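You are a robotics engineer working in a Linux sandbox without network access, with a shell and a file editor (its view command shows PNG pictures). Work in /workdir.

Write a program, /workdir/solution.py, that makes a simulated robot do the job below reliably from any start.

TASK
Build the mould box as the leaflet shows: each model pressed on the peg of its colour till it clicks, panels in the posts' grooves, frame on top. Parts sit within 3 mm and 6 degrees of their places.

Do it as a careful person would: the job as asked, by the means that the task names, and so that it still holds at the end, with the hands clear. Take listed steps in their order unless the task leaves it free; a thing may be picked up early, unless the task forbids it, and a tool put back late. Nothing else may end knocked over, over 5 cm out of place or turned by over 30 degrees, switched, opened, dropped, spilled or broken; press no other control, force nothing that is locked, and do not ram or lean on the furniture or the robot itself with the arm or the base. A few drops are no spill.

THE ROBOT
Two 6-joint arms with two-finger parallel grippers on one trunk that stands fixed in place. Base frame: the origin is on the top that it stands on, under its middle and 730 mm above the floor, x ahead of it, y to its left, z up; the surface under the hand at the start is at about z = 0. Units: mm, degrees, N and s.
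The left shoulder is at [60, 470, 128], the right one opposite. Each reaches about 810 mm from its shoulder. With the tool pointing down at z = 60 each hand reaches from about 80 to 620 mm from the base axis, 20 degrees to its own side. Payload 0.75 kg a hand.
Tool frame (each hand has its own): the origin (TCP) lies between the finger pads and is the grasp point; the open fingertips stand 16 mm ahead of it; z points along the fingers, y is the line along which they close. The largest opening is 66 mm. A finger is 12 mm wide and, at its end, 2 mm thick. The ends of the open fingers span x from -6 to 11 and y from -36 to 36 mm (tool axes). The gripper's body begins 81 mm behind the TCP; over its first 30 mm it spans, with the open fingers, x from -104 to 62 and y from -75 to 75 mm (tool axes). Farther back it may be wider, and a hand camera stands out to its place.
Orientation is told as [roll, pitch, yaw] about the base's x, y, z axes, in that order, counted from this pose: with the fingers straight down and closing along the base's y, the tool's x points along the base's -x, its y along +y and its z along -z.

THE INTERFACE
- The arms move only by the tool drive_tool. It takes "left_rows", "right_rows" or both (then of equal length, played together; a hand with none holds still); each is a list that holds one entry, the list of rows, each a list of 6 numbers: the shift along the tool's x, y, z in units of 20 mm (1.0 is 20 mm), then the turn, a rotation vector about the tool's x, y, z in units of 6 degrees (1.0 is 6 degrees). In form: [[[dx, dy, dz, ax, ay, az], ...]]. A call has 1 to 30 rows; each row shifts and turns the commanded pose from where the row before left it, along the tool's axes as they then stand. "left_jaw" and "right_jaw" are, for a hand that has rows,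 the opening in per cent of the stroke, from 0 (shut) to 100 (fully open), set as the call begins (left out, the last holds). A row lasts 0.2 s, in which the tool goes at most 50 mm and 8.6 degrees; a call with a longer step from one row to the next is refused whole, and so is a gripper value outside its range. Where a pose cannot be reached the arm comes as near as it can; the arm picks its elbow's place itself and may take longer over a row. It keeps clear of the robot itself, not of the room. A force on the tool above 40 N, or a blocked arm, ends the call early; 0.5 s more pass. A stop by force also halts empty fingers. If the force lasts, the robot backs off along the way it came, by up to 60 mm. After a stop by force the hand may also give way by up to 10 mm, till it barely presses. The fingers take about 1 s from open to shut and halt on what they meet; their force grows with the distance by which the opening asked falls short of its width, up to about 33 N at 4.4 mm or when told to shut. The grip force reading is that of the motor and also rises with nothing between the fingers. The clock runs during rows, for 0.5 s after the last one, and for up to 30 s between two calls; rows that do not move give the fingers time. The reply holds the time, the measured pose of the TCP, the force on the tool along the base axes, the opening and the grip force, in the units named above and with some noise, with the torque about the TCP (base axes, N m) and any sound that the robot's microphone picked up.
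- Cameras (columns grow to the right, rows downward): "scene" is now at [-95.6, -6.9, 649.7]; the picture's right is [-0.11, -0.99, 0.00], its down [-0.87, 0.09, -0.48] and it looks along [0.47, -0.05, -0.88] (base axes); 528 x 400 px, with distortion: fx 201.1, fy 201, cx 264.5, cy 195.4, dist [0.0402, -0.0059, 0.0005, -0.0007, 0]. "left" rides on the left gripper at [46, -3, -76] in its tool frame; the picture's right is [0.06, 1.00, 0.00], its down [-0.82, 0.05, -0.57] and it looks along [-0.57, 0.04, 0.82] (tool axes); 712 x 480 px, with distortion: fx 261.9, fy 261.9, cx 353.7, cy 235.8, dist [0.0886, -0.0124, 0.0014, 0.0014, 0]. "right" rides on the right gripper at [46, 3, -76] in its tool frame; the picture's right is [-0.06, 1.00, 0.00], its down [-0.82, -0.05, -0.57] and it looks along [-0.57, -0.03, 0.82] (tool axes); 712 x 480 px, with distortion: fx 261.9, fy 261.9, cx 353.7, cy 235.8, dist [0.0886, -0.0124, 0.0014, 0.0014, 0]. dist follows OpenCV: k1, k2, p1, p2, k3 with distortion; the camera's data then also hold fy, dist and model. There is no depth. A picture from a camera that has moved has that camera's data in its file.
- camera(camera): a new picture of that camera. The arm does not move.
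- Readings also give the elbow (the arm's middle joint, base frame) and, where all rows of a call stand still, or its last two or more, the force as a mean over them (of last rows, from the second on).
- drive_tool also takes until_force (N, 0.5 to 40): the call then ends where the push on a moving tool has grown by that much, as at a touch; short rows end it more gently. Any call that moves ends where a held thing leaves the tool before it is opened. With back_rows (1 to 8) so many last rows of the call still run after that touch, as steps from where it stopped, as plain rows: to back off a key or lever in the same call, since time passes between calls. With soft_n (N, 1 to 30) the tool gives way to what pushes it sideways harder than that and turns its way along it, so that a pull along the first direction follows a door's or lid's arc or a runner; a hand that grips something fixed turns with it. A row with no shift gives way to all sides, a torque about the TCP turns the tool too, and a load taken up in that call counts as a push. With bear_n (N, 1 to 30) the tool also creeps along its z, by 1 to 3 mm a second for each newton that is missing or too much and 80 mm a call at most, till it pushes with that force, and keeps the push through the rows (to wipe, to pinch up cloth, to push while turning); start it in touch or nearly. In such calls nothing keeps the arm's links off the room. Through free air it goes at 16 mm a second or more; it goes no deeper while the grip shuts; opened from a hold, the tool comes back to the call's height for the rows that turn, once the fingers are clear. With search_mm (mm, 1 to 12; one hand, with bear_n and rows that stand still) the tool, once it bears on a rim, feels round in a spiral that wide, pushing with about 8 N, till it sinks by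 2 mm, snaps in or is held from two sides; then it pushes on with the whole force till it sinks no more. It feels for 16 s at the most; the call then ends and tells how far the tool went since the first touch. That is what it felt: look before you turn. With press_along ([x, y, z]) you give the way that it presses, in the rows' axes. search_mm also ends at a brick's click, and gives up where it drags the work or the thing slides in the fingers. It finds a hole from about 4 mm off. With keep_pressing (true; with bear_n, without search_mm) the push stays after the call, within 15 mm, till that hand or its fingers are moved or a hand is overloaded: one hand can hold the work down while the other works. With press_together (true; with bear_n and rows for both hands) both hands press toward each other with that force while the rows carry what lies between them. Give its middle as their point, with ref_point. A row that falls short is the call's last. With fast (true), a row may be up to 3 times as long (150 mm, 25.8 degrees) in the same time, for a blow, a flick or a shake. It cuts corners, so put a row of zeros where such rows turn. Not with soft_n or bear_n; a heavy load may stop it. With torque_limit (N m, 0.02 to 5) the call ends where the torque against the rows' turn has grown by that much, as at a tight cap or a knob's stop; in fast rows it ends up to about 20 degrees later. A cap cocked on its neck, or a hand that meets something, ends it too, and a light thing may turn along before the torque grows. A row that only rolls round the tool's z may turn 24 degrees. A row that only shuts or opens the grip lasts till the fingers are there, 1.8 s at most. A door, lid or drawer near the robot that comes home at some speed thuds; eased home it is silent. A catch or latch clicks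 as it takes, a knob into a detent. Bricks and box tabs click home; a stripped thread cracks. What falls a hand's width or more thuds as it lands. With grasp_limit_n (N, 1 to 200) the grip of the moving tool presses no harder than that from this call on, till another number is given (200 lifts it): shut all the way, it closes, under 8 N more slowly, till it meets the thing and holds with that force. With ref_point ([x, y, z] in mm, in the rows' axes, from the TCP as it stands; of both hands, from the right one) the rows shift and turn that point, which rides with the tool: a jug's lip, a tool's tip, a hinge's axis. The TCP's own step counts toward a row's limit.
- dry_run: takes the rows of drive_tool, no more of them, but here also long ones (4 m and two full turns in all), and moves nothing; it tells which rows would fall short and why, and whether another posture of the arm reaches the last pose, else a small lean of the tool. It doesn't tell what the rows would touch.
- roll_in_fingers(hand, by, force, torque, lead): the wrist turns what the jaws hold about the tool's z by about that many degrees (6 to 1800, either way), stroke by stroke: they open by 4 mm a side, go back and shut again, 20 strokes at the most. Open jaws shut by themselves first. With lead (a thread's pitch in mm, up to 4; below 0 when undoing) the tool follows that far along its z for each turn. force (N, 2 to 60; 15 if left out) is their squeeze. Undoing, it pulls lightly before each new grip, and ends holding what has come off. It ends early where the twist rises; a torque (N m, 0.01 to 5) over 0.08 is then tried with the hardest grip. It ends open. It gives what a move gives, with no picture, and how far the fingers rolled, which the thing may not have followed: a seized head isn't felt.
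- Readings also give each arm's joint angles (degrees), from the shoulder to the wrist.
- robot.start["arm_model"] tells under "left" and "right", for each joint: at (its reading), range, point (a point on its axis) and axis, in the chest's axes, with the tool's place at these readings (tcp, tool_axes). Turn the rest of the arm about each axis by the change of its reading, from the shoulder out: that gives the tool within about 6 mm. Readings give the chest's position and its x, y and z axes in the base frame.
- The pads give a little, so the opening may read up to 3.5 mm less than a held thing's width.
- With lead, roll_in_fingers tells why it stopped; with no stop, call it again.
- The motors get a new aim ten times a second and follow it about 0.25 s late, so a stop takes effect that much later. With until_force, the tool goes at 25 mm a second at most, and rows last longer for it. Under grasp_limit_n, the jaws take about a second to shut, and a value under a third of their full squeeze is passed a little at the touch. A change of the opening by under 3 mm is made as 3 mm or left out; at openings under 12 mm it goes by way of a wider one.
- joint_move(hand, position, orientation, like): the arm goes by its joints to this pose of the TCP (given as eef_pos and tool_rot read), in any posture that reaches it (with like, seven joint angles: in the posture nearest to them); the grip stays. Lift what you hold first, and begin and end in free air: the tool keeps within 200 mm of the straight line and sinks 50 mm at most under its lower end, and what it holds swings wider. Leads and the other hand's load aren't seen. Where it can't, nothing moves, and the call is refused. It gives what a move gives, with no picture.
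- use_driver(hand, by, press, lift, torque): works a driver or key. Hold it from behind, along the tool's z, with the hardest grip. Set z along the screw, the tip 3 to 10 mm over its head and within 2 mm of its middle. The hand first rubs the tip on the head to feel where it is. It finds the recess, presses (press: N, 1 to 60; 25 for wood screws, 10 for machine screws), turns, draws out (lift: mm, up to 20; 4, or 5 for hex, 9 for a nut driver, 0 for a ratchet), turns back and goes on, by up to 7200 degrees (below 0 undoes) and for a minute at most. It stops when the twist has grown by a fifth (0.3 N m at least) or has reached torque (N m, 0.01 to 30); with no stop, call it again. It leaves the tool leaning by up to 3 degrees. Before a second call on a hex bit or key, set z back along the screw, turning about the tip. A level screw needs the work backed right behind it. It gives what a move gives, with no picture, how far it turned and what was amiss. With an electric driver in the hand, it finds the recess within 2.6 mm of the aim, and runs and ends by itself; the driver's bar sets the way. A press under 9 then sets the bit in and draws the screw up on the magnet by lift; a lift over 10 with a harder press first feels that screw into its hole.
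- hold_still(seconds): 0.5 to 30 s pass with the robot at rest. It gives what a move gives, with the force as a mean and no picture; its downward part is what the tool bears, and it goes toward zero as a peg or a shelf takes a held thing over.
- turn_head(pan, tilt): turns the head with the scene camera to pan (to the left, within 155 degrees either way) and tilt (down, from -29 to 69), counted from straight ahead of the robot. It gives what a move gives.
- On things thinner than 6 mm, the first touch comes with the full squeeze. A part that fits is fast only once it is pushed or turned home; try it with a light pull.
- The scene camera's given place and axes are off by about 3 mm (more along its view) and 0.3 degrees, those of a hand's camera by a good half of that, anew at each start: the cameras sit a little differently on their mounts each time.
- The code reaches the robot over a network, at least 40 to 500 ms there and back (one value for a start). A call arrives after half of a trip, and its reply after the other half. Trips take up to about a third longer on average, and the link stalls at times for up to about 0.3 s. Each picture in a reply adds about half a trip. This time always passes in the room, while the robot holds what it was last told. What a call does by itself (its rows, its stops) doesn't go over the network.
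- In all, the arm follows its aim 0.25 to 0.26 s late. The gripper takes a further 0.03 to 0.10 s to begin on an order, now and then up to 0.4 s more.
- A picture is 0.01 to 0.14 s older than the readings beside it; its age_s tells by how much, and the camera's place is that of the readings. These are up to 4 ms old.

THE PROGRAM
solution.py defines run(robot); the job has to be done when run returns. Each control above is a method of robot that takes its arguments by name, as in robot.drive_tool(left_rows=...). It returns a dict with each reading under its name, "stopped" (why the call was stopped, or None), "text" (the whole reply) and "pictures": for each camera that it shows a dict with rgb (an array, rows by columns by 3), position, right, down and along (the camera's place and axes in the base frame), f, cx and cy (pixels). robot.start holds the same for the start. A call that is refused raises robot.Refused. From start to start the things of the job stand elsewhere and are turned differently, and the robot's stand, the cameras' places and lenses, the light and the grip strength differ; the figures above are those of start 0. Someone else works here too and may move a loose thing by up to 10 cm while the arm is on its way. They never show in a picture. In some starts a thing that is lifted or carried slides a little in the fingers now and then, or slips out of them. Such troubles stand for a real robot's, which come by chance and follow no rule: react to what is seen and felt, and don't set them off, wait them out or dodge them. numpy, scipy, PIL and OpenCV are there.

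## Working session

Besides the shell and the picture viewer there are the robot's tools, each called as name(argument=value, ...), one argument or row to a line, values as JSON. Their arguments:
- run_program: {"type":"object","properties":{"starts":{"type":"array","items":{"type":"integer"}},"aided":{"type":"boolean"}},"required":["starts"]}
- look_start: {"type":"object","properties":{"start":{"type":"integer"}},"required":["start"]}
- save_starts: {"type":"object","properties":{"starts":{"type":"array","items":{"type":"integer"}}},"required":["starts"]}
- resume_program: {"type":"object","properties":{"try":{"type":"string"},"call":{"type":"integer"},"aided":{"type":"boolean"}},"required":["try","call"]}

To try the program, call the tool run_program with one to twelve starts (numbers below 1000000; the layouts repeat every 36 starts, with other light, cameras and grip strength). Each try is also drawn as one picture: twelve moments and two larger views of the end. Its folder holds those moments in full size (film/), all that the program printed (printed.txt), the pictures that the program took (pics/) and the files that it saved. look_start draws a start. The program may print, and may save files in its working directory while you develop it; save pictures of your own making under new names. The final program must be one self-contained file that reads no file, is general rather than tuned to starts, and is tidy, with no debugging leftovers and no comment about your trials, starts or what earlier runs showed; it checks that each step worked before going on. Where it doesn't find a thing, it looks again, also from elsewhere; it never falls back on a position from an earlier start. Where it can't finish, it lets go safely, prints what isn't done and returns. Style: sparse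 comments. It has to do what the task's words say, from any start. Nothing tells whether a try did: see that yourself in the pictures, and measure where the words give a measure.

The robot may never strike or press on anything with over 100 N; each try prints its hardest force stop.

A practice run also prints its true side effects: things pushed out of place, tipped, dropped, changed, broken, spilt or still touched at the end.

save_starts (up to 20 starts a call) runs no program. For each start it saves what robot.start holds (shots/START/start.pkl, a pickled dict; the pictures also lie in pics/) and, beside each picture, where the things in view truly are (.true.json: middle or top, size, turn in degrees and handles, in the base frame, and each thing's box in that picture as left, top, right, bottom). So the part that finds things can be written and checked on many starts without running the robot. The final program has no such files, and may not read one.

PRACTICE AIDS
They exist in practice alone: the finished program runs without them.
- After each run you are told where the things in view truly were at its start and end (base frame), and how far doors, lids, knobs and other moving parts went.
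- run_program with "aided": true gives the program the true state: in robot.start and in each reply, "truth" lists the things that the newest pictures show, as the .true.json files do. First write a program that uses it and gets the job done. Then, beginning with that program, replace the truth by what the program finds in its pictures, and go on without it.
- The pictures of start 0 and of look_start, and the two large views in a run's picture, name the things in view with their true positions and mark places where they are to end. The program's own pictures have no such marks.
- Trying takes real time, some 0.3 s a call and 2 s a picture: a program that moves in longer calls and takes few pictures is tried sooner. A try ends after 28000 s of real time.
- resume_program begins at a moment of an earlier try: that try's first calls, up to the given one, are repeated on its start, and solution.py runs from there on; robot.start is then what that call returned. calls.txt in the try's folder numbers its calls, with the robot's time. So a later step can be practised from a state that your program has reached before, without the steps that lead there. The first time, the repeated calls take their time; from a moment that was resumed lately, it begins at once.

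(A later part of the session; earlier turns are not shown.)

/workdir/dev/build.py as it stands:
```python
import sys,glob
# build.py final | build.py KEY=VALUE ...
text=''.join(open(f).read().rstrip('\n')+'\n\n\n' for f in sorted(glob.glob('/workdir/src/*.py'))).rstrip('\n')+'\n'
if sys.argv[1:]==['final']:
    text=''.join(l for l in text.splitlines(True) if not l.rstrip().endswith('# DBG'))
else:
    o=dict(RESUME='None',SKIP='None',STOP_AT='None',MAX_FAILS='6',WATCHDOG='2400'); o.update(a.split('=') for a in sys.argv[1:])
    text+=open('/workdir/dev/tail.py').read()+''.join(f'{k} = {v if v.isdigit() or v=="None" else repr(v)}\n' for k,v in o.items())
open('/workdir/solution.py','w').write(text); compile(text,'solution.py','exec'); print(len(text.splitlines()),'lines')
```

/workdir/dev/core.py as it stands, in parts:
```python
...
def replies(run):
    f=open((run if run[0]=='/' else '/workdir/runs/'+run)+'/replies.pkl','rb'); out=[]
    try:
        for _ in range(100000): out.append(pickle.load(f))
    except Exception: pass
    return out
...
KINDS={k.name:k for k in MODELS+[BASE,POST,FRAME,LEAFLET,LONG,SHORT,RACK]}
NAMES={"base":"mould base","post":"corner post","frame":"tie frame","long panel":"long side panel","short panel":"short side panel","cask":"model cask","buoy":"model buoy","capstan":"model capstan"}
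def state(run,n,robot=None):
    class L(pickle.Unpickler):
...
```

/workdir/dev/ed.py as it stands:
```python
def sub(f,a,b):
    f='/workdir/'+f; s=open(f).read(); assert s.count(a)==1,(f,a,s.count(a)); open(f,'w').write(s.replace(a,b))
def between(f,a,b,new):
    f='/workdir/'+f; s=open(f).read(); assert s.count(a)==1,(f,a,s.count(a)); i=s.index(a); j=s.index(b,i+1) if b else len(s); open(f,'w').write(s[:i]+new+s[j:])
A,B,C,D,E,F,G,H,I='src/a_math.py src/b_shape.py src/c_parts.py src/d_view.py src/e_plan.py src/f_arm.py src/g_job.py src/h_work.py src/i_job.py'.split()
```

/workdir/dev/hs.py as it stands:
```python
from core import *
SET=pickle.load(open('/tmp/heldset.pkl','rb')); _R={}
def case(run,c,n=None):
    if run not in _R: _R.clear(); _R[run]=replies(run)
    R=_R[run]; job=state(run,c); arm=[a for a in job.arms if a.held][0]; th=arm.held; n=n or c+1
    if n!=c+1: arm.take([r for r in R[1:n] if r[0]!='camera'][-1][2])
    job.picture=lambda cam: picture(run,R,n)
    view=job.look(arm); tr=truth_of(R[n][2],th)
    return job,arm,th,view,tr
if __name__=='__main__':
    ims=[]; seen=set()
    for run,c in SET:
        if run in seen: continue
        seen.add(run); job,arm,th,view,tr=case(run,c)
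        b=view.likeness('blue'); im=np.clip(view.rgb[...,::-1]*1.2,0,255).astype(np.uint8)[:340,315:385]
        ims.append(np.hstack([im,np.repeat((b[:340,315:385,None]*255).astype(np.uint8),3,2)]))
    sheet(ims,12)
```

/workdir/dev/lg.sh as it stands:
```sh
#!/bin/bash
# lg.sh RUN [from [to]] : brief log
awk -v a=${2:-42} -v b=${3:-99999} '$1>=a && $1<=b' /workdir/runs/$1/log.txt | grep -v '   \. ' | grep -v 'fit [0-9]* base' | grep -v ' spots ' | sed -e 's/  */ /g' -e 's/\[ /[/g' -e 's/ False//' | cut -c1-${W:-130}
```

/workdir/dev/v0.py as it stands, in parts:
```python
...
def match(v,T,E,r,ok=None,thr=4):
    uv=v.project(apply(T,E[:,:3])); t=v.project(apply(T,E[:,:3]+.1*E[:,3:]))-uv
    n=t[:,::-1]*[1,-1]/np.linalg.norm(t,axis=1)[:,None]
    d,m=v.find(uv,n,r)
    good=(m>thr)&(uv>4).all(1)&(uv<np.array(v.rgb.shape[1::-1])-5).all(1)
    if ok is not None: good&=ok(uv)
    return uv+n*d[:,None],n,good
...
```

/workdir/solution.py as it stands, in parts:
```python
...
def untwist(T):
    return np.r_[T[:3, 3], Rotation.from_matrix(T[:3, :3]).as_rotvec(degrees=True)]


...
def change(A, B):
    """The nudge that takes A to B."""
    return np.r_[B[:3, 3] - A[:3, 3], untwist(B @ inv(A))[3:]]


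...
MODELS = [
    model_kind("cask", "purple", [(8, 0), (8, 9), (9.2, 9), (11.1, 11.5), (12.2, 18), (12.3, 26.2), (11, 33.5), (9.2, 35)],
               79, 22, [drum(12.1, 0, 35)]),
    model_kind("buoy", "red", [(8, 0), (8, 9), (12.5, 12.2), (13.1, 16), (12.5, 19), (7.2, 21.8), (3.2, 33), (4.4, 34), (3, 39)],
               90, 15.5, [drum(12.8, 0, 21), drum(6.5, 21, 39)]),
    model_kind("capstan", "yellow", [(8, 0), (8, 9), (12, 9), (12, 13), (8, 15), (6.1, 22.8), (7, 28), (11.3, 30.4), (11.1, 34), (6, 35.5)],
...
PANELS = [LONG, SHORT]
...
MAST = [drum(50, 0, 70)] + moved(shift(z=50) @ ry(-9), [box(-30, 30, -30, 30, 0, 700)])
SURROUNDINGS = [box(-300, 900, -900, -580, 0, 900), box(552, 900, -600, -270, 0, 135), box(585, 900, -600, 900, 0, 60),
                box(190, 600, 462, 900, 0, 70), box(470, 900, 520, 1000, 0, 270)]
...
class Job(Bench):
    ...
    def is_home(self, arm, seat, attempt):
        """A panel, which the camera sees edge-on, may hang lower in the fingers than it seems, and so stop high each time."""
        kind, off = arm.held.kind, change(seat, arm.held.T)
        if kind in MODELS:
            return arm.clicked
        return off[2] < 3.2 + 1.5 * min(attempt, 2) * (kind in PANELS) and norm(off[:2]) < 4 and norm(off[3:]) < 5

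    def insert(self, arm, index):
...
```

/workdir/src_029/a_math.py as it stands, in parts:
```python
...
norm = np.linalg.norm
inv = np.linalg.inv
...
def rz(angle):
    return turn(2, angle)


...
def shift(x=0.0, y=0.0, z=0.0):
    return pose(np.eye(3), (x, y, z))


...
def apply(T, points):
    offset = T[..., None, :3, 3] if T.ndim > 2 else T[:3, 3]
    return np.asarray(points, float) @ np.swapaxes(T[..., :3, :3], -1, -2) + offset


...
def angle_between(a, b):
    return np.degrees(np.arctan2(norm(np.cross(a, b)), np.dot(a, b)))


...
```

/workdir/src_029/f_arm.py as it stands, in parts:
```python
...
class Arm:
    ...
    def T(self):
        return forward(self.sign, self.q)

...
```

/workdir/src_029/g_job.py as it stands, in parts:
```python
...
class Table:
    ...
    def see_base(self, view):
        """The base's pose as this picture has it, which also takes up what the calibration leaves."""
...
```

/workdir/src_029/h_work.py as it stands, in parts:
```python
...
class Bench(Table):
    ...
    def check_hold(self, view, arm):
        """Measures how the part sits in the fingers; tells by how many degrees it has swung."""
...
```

```bash
cd /workdir/dev; W=150 ./lg.sh 029_start69 310 420
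```

```text
 310 831.9 gripped 3.70 5 [-0.51 -0.02 -0.11 0.76 -0.38 -0.37]
 314 844.4 fit 90 held long panel 0.86 381 [-0.3 0.67 75.29] [-0.22 0.68 0.1 ] [-0.58 0.09 -0.51] 
 316 851.9 fit 91 offered 0.79 614 [-4.79 3.07 79.11] [2.87 1.99 1.23 -0.68 0.37 1.62]
 320 859.1 gripped 3.70 5 [0.61 0.16 -1.02 -0.67 -0.74 -0.09]
 322 863.0 == long panel
 322 863.0 plan long panel 0.23 1 1 [278.66 -100.44 16. ] lean 24.88 14.26 None
 324 873.9 == long panel
 325 873.9 fit 92 held long panel 0.66 964 [-8.09 -0.47 47.69] [-0.04 -0.31 -0.04] [0.35 0.11 0.04] 
 325 873.9 handiest [0.08]
 325 873.9 handiest [0.01 0.22]
 329 883.8 hover 63.50 [-0.41 -0.25 -0.56 -0.47 0.56 0.2 ]
 330 890.1 levelled [-6.65 0.39 46.61 0.27 -0.22 -0.19] [5.2 7.1 1.5]
 331 896.7 centred [-0.9 -0.69 33.9 0.1 0.04 0.11] [-2. 0.1 -0.9]
 332 896.7 fit 94 held long panel 0.70 1001 [-7.51 -0.56 44.56] [0.94 0.05 -3.04] [0.33 -0.81 -0.04] SLID
 333 901.1 entered 0 [-5.52 1.31 4.45 0.38 0.32 0.24] [-4.7 -5.1 5.9]
 334 902.7 bear 4 [-5.94 1.21 3.94 0.35 0.31 0.28] [-1.4 -2.6 5.1]
 335 904.2 bear 8 [-6.02 1.08 3.93 0.67 0.31 0.31] [1.2 0.3 10.1]
 337 909.3 == long panel
 338 909.3 fit 95 held long panel 0.74 1018 [-7.57 -0.77 44.79] [-0.06 -0.11 0.23] [0.21 -0.01 0.11] 
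 338 909.3 handiest [0.1]
 338 909.3 handiest [0.01 0.24]
 342 919.2 hover -63.50 [0.31 0.7 1.61 0.36 -0.17 0.35]
 344 927.9 levelled [1.64 1.33 44.27 -0.01 0.74 0.3 ] [-2. 0.9 -0.2]
 345 933.6 centred [-2.73 -0.86 32.51 -0.11 0.38 0.15] [-5.4 -6.2 0.3]
 346 933.6 fit 97 held long panel 0.69 998 [-7.5 -0.68 44.53] [0.1 0.05 -0.25] [-0.1 -0.08 0.05] 
 347 937.6 entered 1 [-6.94 0.91 2.87 0.05 0.92 0.1 ] [-2. -0.2 10.7]
 348 939.2 bear 4 [-7.06 0.55 3.04 0.1 1.03 0.09] [-1.6 -0.6 3.3]
 349 940.8 bear 8 [-7.31 0.33 3.09 0.34 1.22 0.08] [2.2 5.1 12.7]
 351 945.7 == long panel
 352 945.7 fit 98 held long panel 0.76 1025 [-7.66 -0.72 44.55] [-0.16 -0.02 0.02] [0.02 0. 0.07] 
 352 945.7 handiest [0.1]
 352 945.7 handiest [0.01 0.24]
 355 953.6 hover 63.50 [-0.02 -0.02 -0.7 -0.21 0.26 -0.15]
 356 959.8 levelled [-7.38 1.22 46.15 0.16 -0.02 -0.18] [2. 2.3 -0.1]
 357 966.4 centred [-2.83 0.22 32.17 -0.06 0.09 -0.01] [-2. -0.5 0.6]
 358 966.4 fit 100 held long panel 0.75 770 [-7.55 -0.4 44.43] [0.11 0.15 -0.12] [-0.37 -0.01 -0.03] 
 359 970.5 entered 2 [-7.11 1.45 3.01 0.06 0.94 0.08] [0.1 2.7 10.2]
 360 972.1 bear 4 [-7.21 1.47 2.99 0.19 0.91 -0.03] [0.6 -1. 5.4]
 361 973.6 bear 8 [-7.25 1.32 2.91 0.28 0.97 -0.16] [3.6 3. 12.5]
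 363 978.7 == long panel
 364 978.7 fit 101 held long panel 0.76 1024 [-7.62 -0.78 44.7 ] [-0.08 -0.19 0.27] [0.42 0.03 0.03] 
 364 978.7 handiest [0.1]
 364 978.7 handiest [0.01 0.24]
 366 984.9 hover -63.50 [-0.28 -0.64 0.14 -0.06 0.04 0.1 ]
 368 993.5 levelled [1.36 2.5 44.14 -0.08 0.72 0. ] [-0.6 2.6 0.5]
 369 999.6 centred [-3.01 0.38 32.66 0.03 0.35 0.17] [0.7 2.8 0.5]
 370 999.6 fit 103 held long panel 0.73 961 [-7.37 -0.89 44.76] [0.23 -0.06 0.06] [0.11 0.05 0.03] 
 371 1003.5 entered 3 [-7.14 0.68 2.64 0.14 0.9 -0.04] [-8.5 -7.6 0.6]
 372 1005.1 bear 4 [-7.36 0.6 2.53 0.2 0.99 -0.03] [2.7 3.6 6.6]
 373 1006.6 bear 8 [-7.32 0.44 2.5 0.4 1.09 -0.19] [4.9 5.6 11.2]
 375 1011.7 !! TROUBLE Trouble the long panel won't go into its place as it is held
 375 1011.7 == long panel
 375 1011.7 plan long panel 9.05 1 None [368.15 -55.56 229.57] lean 15.82 24.81 47.37
 375 1011.7 plan long panel 9.05 1 None [368.15 -55.56 229.57] lean 15.82 24.81 47.37
 377 1017.5 fit 104 held long panel 0.83 1029 [-7.6 -0.88 44.74] [-0.21 -0.02 -0.01] [-0.08 -0.05 0.01] 
 379 1024.6 fit 105 offered 0.58 614 [7.73 3.09 105.4 ] [-0.04 2.5 0.53 0.61 -0.06 -0.47]
 385 1035.0 gripped 3.70 5 [0.7 0.61 -1.59 0.38 -0.43 0.07]
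 387 1039.1 == long panel
 387 1039.1 plan long panel -0.05 -1 None [368.15 -55.56 229.57] lean 47.03 46.97 24.22
 390 1047.4 fit 106 held long panel 0.76 614 [5.93 0.59 76.77] [-0.05 0.18 0.14] [-0.59 -0.06 -0.68] 
 392 1054.4 fit 107 offered 0.85 619 [-5.53 5.55 80.42] [2.96 2.78 1.76 -0.34 0.36 0.82]
 398 1064.8 gripped 4.10 5 [-0.94 -0.15 0.6 0.15 -0.49 0.07]
 400 1069.0 == long panel
 400 1069.0 plan long panel 0.23 1 1 [281.63 -105.78 16. ] lean 23.92 14.51 None
 402 1080.2 == long panel
 403 1080.2 fit 108 held long panel 0.65 1059 [-7.98 -0.54 38.77] [-1.17 -0.16 -7.28] [0.77 -0.08 0.37] SLID
 403 1080.2 handiest [0.09]
 403 1080.2 handiest [0.01 0.23]
 406 1088.4 hover 63.50 [0.01 0.78 0.97 -0.21 0.08 0.07]
 407 1094.5 levelled [-7.39 0.82 48.75 0.39 -0.45 -0.15] [-0.7 0.1 1.7]
 408 1101.3 centred [-4.13 -0.15 33.51 -0.02 0.24 0.15] [-4.4 -3.2 -1.6]
 409 1101.3 fit 110 held long panel 0.69 970 [-19.36 -1. 32.44] [-3.22 -0.29 -2.6 ] [0.48 -19.85 -0.12] SLID
 409 1101.3 entered 0 [8.46 -0.4 36.83 -0.08 -19.62 0.13] [-4.4 -3.2 -1.6]
 411 1106.7 == long panel
 412 1106.7 fit 111 held long panel 0.72 939 [-19.5 -0.93 32.29] [-0.15 0.05 -0.15] [-0.05 0.01 0.05] 
 412 1106.7 handiest [0.49]
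 412 1106.7 handiest [0.25 0.92]
 416 1117.4 hover -63.50 [0.09 -0.55 -0.17 0.02 -0.26 0.12]
 418 1126.9 levelled [2.52 1.27 44.79 -0.18 0.4 0.19] [-0.3 1.5 1. ]
 419 1132.8 centred [-1.12 -0.78 31.06 -0.11 0.13 -0.02] [-3. -3.4 -3.3]
 420 1132.8 fit 113 held long panel 0.73 963 [-19.32 -1.04 32.26] [0.21 -0.06 -0.01] [-0.01 -0.08 0.18] 
```

```bash
cd /workdir/dev; cat > j2.py <<'EOF'
from core import *
SEATS={'corner post':[(x,y,42) for x in(-70,70) for y in(-50,50)],'long side panel':[(0,-50,42),(0,50,42)],'short side panel':[(-70,0,42),(70,0,42)],
 'tie frame':[(0,0,74)],'model buoy':[(-38,0,36)],'model cask':[(0,0,34)],'model capstan':[(38,0,34)]}
for run in sys.argv[1:]:
    R=replies(run); tr=[r[2]['truth'] for c,r in enumerate(R) if c and r[0]=='camera' and r[2].get('truth')][-1]
    b=[t for t in tr if t['name']=='mould base'][0]; B=shift(*b['centre'][:2],0)@rz(b['yaw']); print(run,b['centre'],b['yaw'])
    for t in tr:
        for i,s in enumerate(SEATS.get(t['name'],[])):
            off=apply(inv(B),t['centre'])-s
            if norm(off[:2])<15: print('  ',t['name'],i,off,t['tilt'],t['yaw']-b['yaw'])
EOF
python3 j2.py 029_start52 029_start62
```

```text
029_start52 [310.0, -16.0, 12.0] -80.0
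   corner post 2 [0.56 1.   0.  ] 0 -89.0
   corner post 3 [-1.13  0.81  0.  ] 0 0.0
   corner post 0 [ 0.15 -0.64  0.  ] 0 180.0
   corner post 1 [-0.56 -1.    0.  ] 0 90.0
   short side panel 0 [-0.21 -0.82  0.  ] 0 -90.0
   short side panel 1 [-0.6   1.98  0.  ] 0 91.0
   long side panel 0 [-0.63  0.36  0.  ] 0 0.0
   long side panel 1 [-1.34 -0.01  0.  ] 0 181.0
   tie frame 0 [-0.98  0.17  0.  ] 0 181.0
   model buoy 0 [ 0.35 -0.47  0.  ] 0 -10.0
   model cask 0 [-0. -0.  0.] 0 240.0
   model capstan 0 [-0.35  0.47  0.  ] 0 21.0
029_start62 [312.0, -36.0, 12.0] -88.0
   corner post 2 [0.32 0.52 0.  ] 0 -88.0
   corner post 1 [-0.32 -0.52  0.  ] 0 90.0
   corner post 3 [-1.19  0.63  0.  ] 0 0.0
   corner post 0 [0.23 0.4  0.  ] 0 180.0
   short side panel 0 [-1.06 -0.52  0.  ] 0 -90.0
   short side panel 1 [-0.9   1.59  0.  ] 0 90.0
   long side panel 0 [-0.75 -0.    0.  ] 0 0.0
   long side panel 1 [-1.22  1.07  0.  ] 0 181.0
   tie frame 0 [0.03 1.   0.  ] 0 1.0
   model buoy 0 [-0.01  0.33  0.  ] 0 0.0
   model cask 0 [0. 0. 0.] 0 253.0
   model capstan 0 [0.05 0.67 0.  ] 0 27.0
```

```bash
cd /workdir/dev; cat hp.py | head -40; cat > tr.py <<'EOF'
from core import *
run=sys.argv[1]; R=replies(run); name=sys.argv[2]; B=None
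for c,r in enumerate(R):
    if c and r[0]=='camera' and r[2].get('truth'):
        tr=r[2]['truth']
        for t in tr:
            if t['name']=='mould base': B=shift(*t['centre'][:2],16)@rz(t['yaw'])
        if int(sys.argv[3])<=c<=int(sys.argv[4]):
            print(c,r[1]['camera'],[(apply(inv(B),t['centre']).round(),t['tilt']) for t in tr if t['name'].startswith(name) and norm(apply(inv(B),t['centre'])[:2])<110])
EOF
python3 tr.py 029_start69 long 320 430;  python3 tr.py 029_start69 corner 320 380
```

```text
# held panels at first look over the seat: error (along, z, tilt) before and after check_hold, corrected by the base's seen offset
from hs import *
import re
def cases(prefixes):
    for d in sorted(sum((glob.glob(f'/workdir/runs/{p}_start*') for p in prefixes),[])):
        run=os.path.basename(d); L=[l for l in open(d+'/log.txt') if '   . ' not in l]; prev=''
        for i,l in enumerate(L):
            m=re.match(r'\s*(\d+)\s+[\d.]+ == (long|short) panel',l)
            if m and i+1<len(L) and ' held ' in L[i+1] and 'gripped' in L[i-1] and int(L[i+1].split()[0])==int(m.group(1))+1: yield run,int(m.group(1))
if __name__=='__main__':
  out=[]
  for run,c in list(cases(['026','027','028']))[int(sys.argv[1])::2]:
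    job,arm,th,view,tr=case(run,c); T0=th.T; t0=th.taken
    job.check_hold(view,arm); T1=th.T
    tb=[t for t in _R[run][c+1][2]['truth'] if t['name']=='mould base'] if 0 else [t for t in replies(run)[c+1][2]['truth'] if t['name']=='mould base']
    if not tb or not tr: continue
    try: B=job.see_base(view)
    except Lost: continue
    true=B[:3,3]+np.array(tr['centre'])-[*tb[0]['centre'][:2],16]
    tt=min(tr['tilt'],180-tr['tilt']); ax=T1[:3,0]*np.sign(T1[:3,0]@arm.T[:3,0])
    def err(T):
        d=true-apply(T,th.kind.shape.middle); t=angle_between(T[:3,2],[0,0,1]); return [d@ax,d[2],tt-min(t,180-t)]
    lean=np.degrees(np.arctan2(th.local[0,2],-th.local[2,2])) if abs(th.local[2,2])>.3 else 0
    out.append((run,c,th.kind.name[0],th.taken is not t0,lean,err(T0),err(T1)))
  pickle.dump(out,open(f'/tmp/hp{sys.argv[1]}.pkl','wb'))
325 right [(array([  0., -50.,  26.]), 0), (array([-3., 44., 96.]), 1)]
332 right [(array([  0., -50.,  26.]), 0), (array([-5., 51., 58.]), 1)]
338 right [(array([  0., -50.,  26.]), 0), (array([-1., 51., 92.]), 2)]
346 right [(array([  0., -50.,  26.]), 0), (array([-5., 50., 56.]), 1)]
352 right [(array([  0., -50.,  26.]), 0), (array([-0., 49., 91.]), 1)]
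358 right [(array([  0., -50.,  26.]), 0), (array([-4., 50., 55.]), 1)]
364 right [(array([  0., -50.,  26.]), 0), (array([-0., 49., 93.]), 1)]
370 right [(array([  0., -50.,  26.]), 0), (array([-4., 49., 56.]), 1)]
377 right [(array([  0., -50.,  26.]), 0), (array([-85.,  13., 236.]), 16)]
379 left [(array([  0., -50.,  26.]), 0), (array([-85.,  13., 235.]), 16)]
390 left [(array([  0., -50.,  26.]), 0), (array([-85.,  12., 234.]), 15)]
392 right [(array([  0., -50.,  26.]), 0), (array([-86.,  12., 236.]), 15)]
403 right [(array([  0., -50.,  26.]), 0), (array([-10.,  51.,  97.]), 1)]
409 right [(array([  0., -50.,  26.]), 0), (array([-5., 50., 57.]), 20)]
412 right [(array([  0., -50.,  26.]), 0), (array([-4., 50., 90.]), 20)]
420 right [(array([  0., -50.,  26.]), 0), (array([-3., 51., 52.]), 1)]
426 right [(array([  0., -50.,  26.]), 0), (array([-1., 49., 92.]), 2)]
325 right [(array([-70.,  50.,  26.]), 0), (array([71., 51., 26.]), 0), (array([-70., -50.,  26.]), 0), (array([ 70., -49.,  26.]), 0)]
332 right [(array([-73.,  51.,  27.]), 8), (array([70., 51., 26.]), 0), (array([-70., -50.,  26.]), 0), (array([ 70., -49.,  26.]), 0)]
338 right [(array([-69.,  49.,  26.]), 0), (array([70., 50., 26.]), 0), (array([-70., -50.,  26.]), 0), (array([ 70., -49.,  26.]), 0)]
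346 right [(array([-74.,  51.,  27.]), 8), (array([70., 50., 26.]), 0), (array([-70., -50.,  26.]), 0), (array([ 70., -49.,  26.]), 0)]
352 right [(array([-70.,  49.,  26.]), 0), (array([71., 50., 26.]), 0), (array([-70., -50.,  26.]), 0), (array([ 70., -49.,  26.]), 0)]
358 right [(array([-74.,  50.,  27.]), 8), (array([71., 51., 26.]), 0), (array([-70., -50.,  26.]), 0), (array([ 70., -49.,  26.]), 0)]
364 right [(array([-69.,  49.,  26.]), 0), (array([70., 50., 26.]), 0), (array([-70., -50.,  26.]), 0), (array([ 70., -49.,  26.]), 0)]
370 right [(array([-73.,  50.,  27.]), 8), (array([70., 50., 26.]), 0), (array([-70., -50.,  26.]), 0), (array([ 70., -49.,  26.]), 0)]
377 right [(array([-70.,  49.,  26.]), 0), (array([70., 50., 26.]), 0), (array([-70., -50.,  26.]), 0), (array([ 70., -49.,  26.]), 0)]
379 left [(array([-70.,  49.,  26.]), 0), (array([70., 50., 26.]), 0), (array([-70., -50.,  26.]), 0), (array([ 70., -49.,  26.]), 0)]
```

```bash
cd /workdir/dev; cat fits.py | head -30; python3 fits.py 029_start69 91 92 94 97 z=1 h=200 nc=2
```

```text
# fits.py RUN n1 n2 ... [z=zoom] [h=halfsize]: overlays of numbered fits
from core import *
a=[x for x in sys.argv[2:] if '=' not in x]; o=dict(z='2',h='0',nc='3',raw='0'); o.update(x.split('=') for x in sys.argv[2:] if '=' in x)
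run=sys.argv[1] if sys.argv[1][0]=='/' else '/workdir/runs/'+sys.argv[1]; z=float(o['z']); ims=[]
for grp in a:
    im=None
    for k,n in enumerate(grp.split('+')):
        call,cam,name,share,uv=pickle.load(open(f'{run}/fit{int(n):03d}.pkl','rb'))
        if im is None:
            rgb=cv2.imread(picfile(run,call))[...,::-1]; im=canvas(rgb,z,215/np.percentile(rgb,98)); c=(uv.min(0)+uv.max(0))/2 if len(uv) else (356,240); title=f'{n} {name} {share:.2f}'
        if o['raw']=='0': dots(im,uv,z,[(0,255,0),(255,0,255)][k%2],.9)
    if float(o['h']): im=crop(im,c,float(o['h']),z)
    cv2.putText(im,title,(4,16),0,.55,(0,255,255),1,cv2.LINE_AA); ims.append(im)
sheet(ims,min(int(o['nc']),len(ims)))
```

View /workdir/view/a.png

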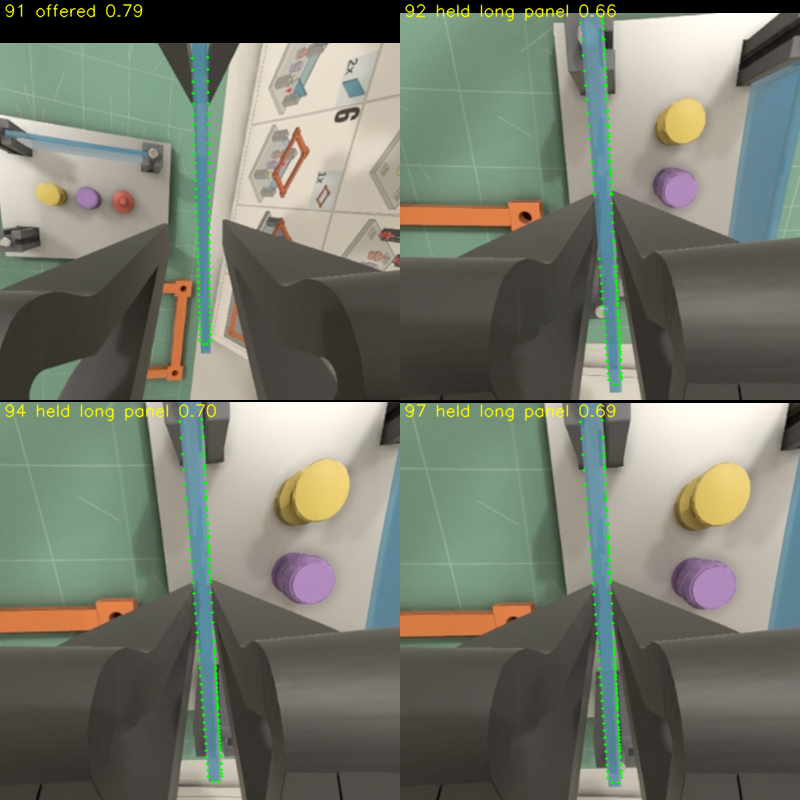

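```bash
cd /workdir/dev; cat hs.py | head -20; cat > hp3.py <<'EOF'
from hs import *
import re
def cases(prefixes):
    for d in sorted(sum((glob.glob(f'/workdir/runs/{p}_start*') for p in prefixes),[])):
        run=os.path.basename(d); L=[l for l in open(d+'/log.txt') if '   . ' not in l]
        for i,l in enumerate(L):
            m=re.match(r'\s*(\d+)\s+[\d.]+ == (long|short) panel',l)
            if m and i+1<len(L) and ' held ' in L[i+1] and ('gripped' in L[i-1] or ' plan ' in L[i-1]) and int(L[i+1].split()[0])==int(m.group(1))+1: yield run,int(m.group(1)),' plan ' in L[i-1]
for run,c,ho in cases(sys.argv[1:]):
    job,arm,th,view,tr=case(run,c); T0=th.T; t0=th.taken
    job.check_hold(view,arm); T1=th.T
    tb=[t for t in replies(run)[c+1][2]['truth'] if t['name']=='mould base']
    if not tb or not tr: continue
    try: B=job.see_base(view)
    except Lost: continue
    true=B[:3,3]+np.array(tr['centre'])-[*tb[0]['centre'][:2],16]
    tt=min(tr['tilt'],180-tr['tilt']); ax=T1[:3,0]*np.sign(T1[:3,0]@arm.T[:3,0])
    def err(T):
        d=true-apply(T,th.kind.shape.middle); t=angle_between(T[:3,2],[0,0,1]); return np.array([d@ax,d[2],tt-min(t,180-t)]).round(1)
    if ho or abs(err(T1)).max()>2.5: print(run,c,th.kind.name[0],'HO' if ho else '--',th.taken is not t0,err(T0),err(T1),flush=True)
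EOF
timeout 500 python3 hp3.py 029 > /tmp/a & timeout 500 python3 hp3.py 028 > /tmp/b; wait; cat /tmp/b /tmp/a
```

```text
from core import *
SET=pickle.load(open('/tmp/heldset.pkl','rb')); _R={}
def case(run,c,n=None):
    if run not in _R: _R.clear(); _R[run]=replies(run)
    R=_R[run]; job=state(run,c); arm=[a for a in job.arms if a.held][0]; th=arm.held; n=n or c+1
    if n!=c+1: arm.take([r for r in R[1:n] if r[0]!='camera'][-1][2])
    job.picture=lambda cam: picture(run,R,n)
    view=job.look(arm); tr=truth_of(R[n][2],th)
    return job,arm,th,view,tr
if __name__=='__main__':
    ims=[]; seen=set()
    for run,c in SET:
        if run in seen: continue
        seen.add(run); job,arm,th,view,tr=case(run,c)
        b=view.likeness('blue'); im=np.clip(view.rgb[...,::-1]*1.2,0,255).astype(np.uint8)[:340,315:385]
        ims.append(np.hstack([im,np.repeat((b[:340,315:385,None]*255).astype(np.uint8),3,2)]))
    sheet(ims,12)
028_start53 405 s HO False [-3.3 -1.5  0.9] [-3.7 -1.1  0.7]
028_start55 360 l HO False [-0.4 -0.4  0.7] [-0.1 -0.2  0.6]
028_start56 313 l HO True [-4.3  1.5 -0.1] [-1.6 -0.4 -0.6]
028_start63 332 s HO False [ 1.1  1.2 -0.3] [ 0.8  0.9 -0.8]
028_start70 379 l HO True [5.  1.1 1.6] [1.2 3.  0.8]
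028_start71 379 s HO True [-2.8 -0.6  0.8] [ 0.9 -0.6  0.7]
028_start73 302 l HO True [ 4.5 -2.2 -0.4] [-1.5 -0.5 -0.5]
028_start76 326 l HO False [-3.9 -0.9  0.9] [-4.1 -0.7  0.6]
028_start79 337 l HO False [2.1 0.8 0.6] [2.3 0.5 0.4]
028_start79 414 l HO False [ 2.  -0.2  0.9] [ 2.1 -0.2  0.9]
028_start79 493 l HO True [1.1 0.1 0.3] [ 0.3  0.2 -0.2]
028_start79 565 l HO True [-1.8  0.3  9.8] [0.7 0.7 0.2]
029_start37 291 l HO False [-0.2 -1.6  0.2] [-0.3 -1.2  0.3]
029_start38 322 l HO False [-1.1  1.4  0.9] [-0.9  1.2  0.8]
029_start46 259 l HO True [-3.5  2.8  0.4] [-1.6  0.2  0.5]
029_start46 296 l HO False [0.  2.6 0.9] [0.  2.4 0.4]
029_start52 377 s HO False [-1.8 -1.6  0.9] [-1.8 -1.4  0.6]
029_start58 378 s HO False [-2.1 -2.5 -0.1] [-2.4 -2.1 -0.2]
029_start62 346 s HO True [-2.2 -4.8  0.7] [-2.  -1.4  0.6]
029_start67 278 l HO True [ 2.8 -2.  -0.1] [ 2.7  2.  -0.9]
029_start67 346 s HO False [-0.5 -1.3  2.9] [-0.5 -1.1  2.3]
029_start68 353 s HO True [-3.5  0.9  0.8] [0.3 0.6 0.4]
029_start69 289 l -- True [ 0.1 -5.5 -0.2] [ 3.4  2.2 -1.7]
029_start69 324 l HO False [-7.7 -1.3  0.7] [-7.7 -1.3  0.4]
029_start69 402 l HO True [-11.7  -0.6   0.8] [-8.7 -7.3  0.2]
029_start79 298 l HO False [ 1.2  2.  -0.1] [ 1.4  1.6 -0.6]
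029_start79 367 s HO False [-2.4 -1.8  1. ] [-2.3 -1.7  0.1]
029_start86 340 s HO False [0.3 0.8 0.6] [0.1 0.7 0.5]
```

```bash
cd /workdir/dev; python3 - <<'EOF'
from ed import *
sub(I,'''        """A panel, which the camera sees edge-on, may hang lower in the fingers than it seems, and so stop high each time."""
        kind, off = arm.held.kind, change(seat, arm.held.T)
        if kind in MODELS:
            return arm.clicked
        return off[2] < 3.2 + 1.5 * min(attempt, 2) * (kind in PANELS) and norm(off[:2]) < 4 and norm(off[3:]) < 5
''','''        """A panel, which the camera sees edge-on, may hang lower or farther along in the fingers than it seems."""
        kind, off = arm.held.kind, untwist(inv(seat) @ arm.held.T)
        if kind in MODELS:
            return arm.clicked
        height, along = (3.2 + 1.5 * min(attempt, 2), 10) if kind in PANELS else (3.2, 4)
        return off[2] < height and norm(off[:2] / (along, 4)) < 1 and norm(off[3:]) < 5
''')
sub(C,'''SURROUNDINGS = [''','''# beyond the working area, where the room's other things stand
SURROUNDINGS = [''')
EOF
cd ..; python3 dev/build.py final; cp solution.py /tmp/before.py; grep -n '.\{121,\}' src/*.py | grep -v '# DBG'
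```

```text
1934 lines
src/c_parts.py:39:        self.makeshifts = [*makeshifts] + [grip.altered(opening=grip.width + 7, cost=grip.cost + 1) for grip in [*grips, *makeshifts]]
src/c_parts.py:53:        hulls += [block(-95, 95, k * 75, k * (50 + hole), -BASE_TOP, 0), block(k * 95, k * (70 + hole), -75, 75, -BASE_TOP, 0)]
src/c_parts.py:70:    return Kind(name, (colour, 13, [13]), Shape(lathes=[Lathe(profile)], grey=0.4), bulk, (ry(tilt), np.eye(4), rx(180)),
src/c_parts.py:76:    section = np.array([(-h, -h), (h, -h), (h, -w), (d, -w), (d, w), (h, w), (h, h), (w, h), (w, d), (-w, d), (-w, h), (-h, h)])
src/c_parts.py:77:    hulls = [block(-h, d, -h, d, 0, top), block(0, h, -h, -w, 0, top), block(-h, -w, 0, h, 0, top), block(w, h, w, h, 0, top)]
src/c_parts.py:80:    grips = [Grip((0, 0, 51), rz(yaw) @ ry(lean), 9, 22, cost) for yaw in (0, 90, 180, 270) for lean, cost in costs.items()]
src/c_parts.py:82:             for z, lean in ((53, -45), (53, 45), (53, -58), (53, 58), (50, 90), (50, -90), (31, 90), (31, -90), (10, 120), (10, -120))]
src/c_parts.py:86:                seats=[shift(*corner, -SOCKET) @ rz(90 * i) for i, corner in enumerate(CORNERS)], entry=SOCKET, makeshifts=lying)
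src/c_parts.py:94:    by_corner = [Grip((half - 9, 0, WALL - 11), ry(lean) @ rz(back), 9, 5, 9, passing=True) for lean in (42, 50) for back in (0, 180)]
src/c_parts.py:98:    return Kind(name, ("blue", 40, [25]), Shape(prism(rectangle(half, 2.5), 0, WALL, 3), [block(*extent)], grey=0.5), [box(*extent)],
src/c_parts.py:106:    lines = [prism(rectangle(*piece), 0, top, 3) for piece in pieces] + [circle(5.2, top, 16, *corner) for corner in CORNERS]
src/c_parts.py:113:    return Kind("frame", ("orange", 90, [9]), Shape(np.vstack(lines), [block(*e) for e in extents], grey=0.5), [box(*e) for e in extents],
src/c_parts.py:114:                same=(np.eye(4), rz(180), flip, flip @ rz(180)), grips=grips, seats=[shift(z=WALL)], entry=PIN, sure=0.66)
src/c_parts.py:118:    cells = [segment((0, y, 14), (0, y, 276), 10) for y in (-101, 1, 102)] + [segment((0, -200, 146), (0, 200, 146), 10)]
src/c_parts.py:122:    shape = Shape(np.c_[apply(lean, lines[:, :3]), apply(lean, lines[:, 3:])], [apply(lean, block(0.3, 3, -211, 211, 0, 305))])
src/c_parts.py:128:    model_kind("cask", "purple", [(8, 0), (8, 9), (9.2, 9), (11.1, 11.5), (12.2, 18), (12.3, 26.2), (11, 33.5), (9.2, 35)],
src/c_parts.py:130:    model_kind("buoy", "red", [(8, 0), (8, 9), (12.5, 12.2), (13.1, 16), (12.5, 19), (7.2, 21.8), (3.2, 33), (4.4, 34), (3, 39)],
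src/c_parts.py:132:    model_kind("capstan", "yellow", [(8, 0), (8, 9), (12, 9), (12, 13), (8, 15), (6.1, 22.8), (7, 28), (11.3, 30.4), (11.1, 34), (6, 35.5)],
src/c_parts.py:139:RACK = Kind("slotted block", ("blue", 70, [35]), Shape(prism(rectangle(36, 72), 0, 22, 4), [block(-36, 36, -72, 72, 0, 22)], grey=0.5),
src/c_parts.py:181:PLINTH = [drum(68, 0, 150), box(-190, -40, -58, 58, 0, 75)] + [(rz(a) @ shift(z=10), np.array([102, 42, 10]), 0) for a in (0, 45, 90, 135)]
src/c_parts.py:184:KEEP_OUT = [(shift(60, y, 37) @ rz(a), np.array([118 if a % 90 else 113, 46, 38]), 0) for y in (-470, 470) for a in (0, 45, 90, 135)]
src/d_view.py:132:        profile = sum(sample(self.image, across + k * side) for k in (-1, 0, 1)) * np.array([max(grey, self.least_grey), 1, 1]) / 3
src/d_view.py:230:    how far its ends would lie off those of the blue strip between the fingers, and a little for a swing or a level slide."""
src/d_view.py:241:        short = (gain - np.minimum.accumulate(gain)).max() - np.interp(seen.max(-1), angles, gain) + np.interp(seen.min(-1), angles, gain)
src/d_view.py:250:    """The part's pose in the fingers, and whether it has left the one it was taken in, as it fits clearly better swung or slid."""
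src/e_plan.py:83:        return np.min([within_limits(q)] + [norm((q - other) * [1, 1, 1, 0.4, 0.6, 0.3], axis=-1) - 15 for other in self.shunned], 0)
src/e_plan.py:125:            return (np.minimum(*self.room(path, opening, load)) >= np.minimum(margin, (at_ends + away / 5).min(1))).all()
src/e_plan.py:161:    """One move of a part by one arm: the grip (in the part's own frame), where the part goes, and who takes it there."""
src/e_plan.py:200:            gap = min(gap_between(*(limb_at(space.sign, q[k, 0] - told * space.offsets, opening) for space, opening, _, q in sides))
src/e_plan.py:227:        """source: the table for taking hold; seats: the free ones by number; spots: places on the table with penalties."""
src/e_plan.py:235:        best = min((carry(table, 4 * RELAY * regrip, number) for number, table in ends.items()), key=lambda found: found.cost)
src/f_arm.py:6:SAG = np.array([[0, 0, 0, 0], [0.37, 1.83, 0.8, 0], [0, 1.46, 0.17, 0], [0, 0, 2.7, -0.7], [0, 0, 1.66, -0.43], [0, 0, 1.58, -1.58]])
src/f_arm.py:76:            reply = self.robot.joint_move(hand=self.side, position=self.told[:3, 3].tolist(), orientation=turned.tolist())
src/f_arm.py:92:            self.command, jaw = inverse(self.sign, self.told) if reply["stopped"] else path[min(first + 30, len(rows))], {}
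src/f_arm.py:105:        levers = [np.degrees(jacobian(self.sign, q, T[:3, 3])[2]) / 1000 for T in (elbow, wrist, tool, tool @ shift(100))]
src/f_arm.py:146:                postures += list(np.array([np.interp(eased(int(effort[-1]) + 2) * effort[-1], effort, joint) for joint in leg.T]).T)
src/f_arm.py:198:        places = {mark: nudge(T, np.r_[d[:3], 0, 0, d[3]]) for (mark, T), d in zip(marks.items(), x[12:].reshape(-1, 4))}
src/g_job.py:73:        return Group([(thing.kind.shape, np.eye(4))] + [(other.kind.shape, other.local) for other in riders]), [thing] + riders
src/g_job.py:103:        return sorted(((score / (1 + (x > 520 or y > 400)), np.array([x, y])) for score, (x, y) in spots), key=lambda spot: -spot[0])
src/g_job.py:115:            red, yellow = (view.tint(c, apply(found.T, [(x, y, 2) for x in (-38, 38) for y in (-6, 6)])) for c in ("red", "yellow"))
src/g_job.py:155:        twins = [fit([view], POST.shape, twin, (1, 1, 1, 0.6, 0.6, 2), [post], reaches=(2.5, 1.5, 1.5)) for twin in T @ QUARTERS]
src/g_job.py:228:            pieces += [box(-100, 600, -500, 500, 0, 80)] + moved(shift(435) @ ry(26.5), [box(0, 200, -300, 400, 0, 310)])
src/h_work.py:35:        """Surveys the table with the arms out of the way; for what is missing, from other angles and with the hands' cameras."""
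src/h_work.py:67:                return min(novelty, 110) - 0.12 * abs(q - arm.q).max() - 1.1 * max(0, angle_between(T[:3, 2], (0, 0, -1)) - 20)
src/h_work.py:98:                cost = angle_between(T[:3, 2], (0, 0, -1)) / 14 + abs(q[5]) / 120 + abs(q - arm.q).max() / 200 + arm.parked
src/h_work.py:127:        seats = {i: self.base.T @ T for i, T in enumerate(kind.seats) if all(other.seat != i for other in self.of_kind(kind))}
src/h_work.py:134:                best = min(best, planner.plan(thing.T, source, seats, spots, thing.regrip), key=lambda carry: carry.cost)
src/h_work.py:187:        if abs(swung) > 10 or gap_between(hand_at(giver.T, opening), hand_at(thing.T @ onward.hold, onward.grip.opening)) < 8:
src/h_work.py:202:            others = [apply(other.T, other.kind.shape.corners) for other in self.things if other.kind in PANELS and other is not thing]
src/h_work.py:245:        goals = np.array([spot @ same for _, spot in self.free_spots(thing, thing.kind.rests) for same in thing.kind.same])
src/i_job.py:9:    return shift(*(11.5 - inset) * across[:2], z) @ twist(np.r_[0, 0, 0, np.cross((0, 0, tilt), across) / norm(across)]) @ shift(*-11 * across)
src/i_job.py:13:    """A panel with its end at half so far beyond its place and lower by drop than the far one, and each end so far aside."""
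src/i_job.py:27:        costs = [space.rate(np.array(poses_of(option)) @ inv(thing.local), thing.grip.width, 0, need).max() for option in options]
src/i_job.py:54:        self.lead(arm, [seat @ on_corner(corner, -over, 0.5, 9), seat @ on_corner(corner, -0.5, -1, 2)], pace=1.5, free=False, push=push)
src/i_job.py:68:        self.lead(arm, [seat @ on_end(half, *step) for step in sweep + [(6.5, 46, 10), (7, 45, 0)]], pace=2.5, free=False)
src/i_job.py:77:        """Presses a model till it clicks or slides in the fingers, easing off what pushes it sideways; other parts only lightly."""
src/i_job.py:80:            if arm.clicked or arm.force[2] > 18 or norm(arm.force) > 29 or change(seat, thing.T)[2] < (-1.8 if model else force / 3.3):
src/i_job.py:97:        enter = {POST: self.enter_socket, LONG: self.enter_grooves, SHORT: self.enter_grooves}.get(kind, self.enter_straight)
src/i_job.py:130:        found = best_of(fit([view], thing.kind.shape, seat @ T, (2, 2, 3, 3, 3, 3), [thing]) for T in LEANING[:4 if thing.kind is POST else 1])
src/i_job.py:133:        return found.share > 0.7 * thing.kind.sure and norm(off[:2]) < 3 and abs(off[2]) < 5 and norm(off[3:]) < 5, found
src/i_job.py:164:        """Looks the walls over from up to three sides, and closely at each part that none of these views shows in its seat."""
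src/i_job.py:189:        thing = max(waiting, key=lambda thing: (thing.holder in self.arms, thing.holder is self.base, -thing.setbacks // 3,
src/i_job.py:254:        print("Not done: " + ", ".join(kind.name for kind in self.undone()) if self.undone() else "The mould box is built.")
```

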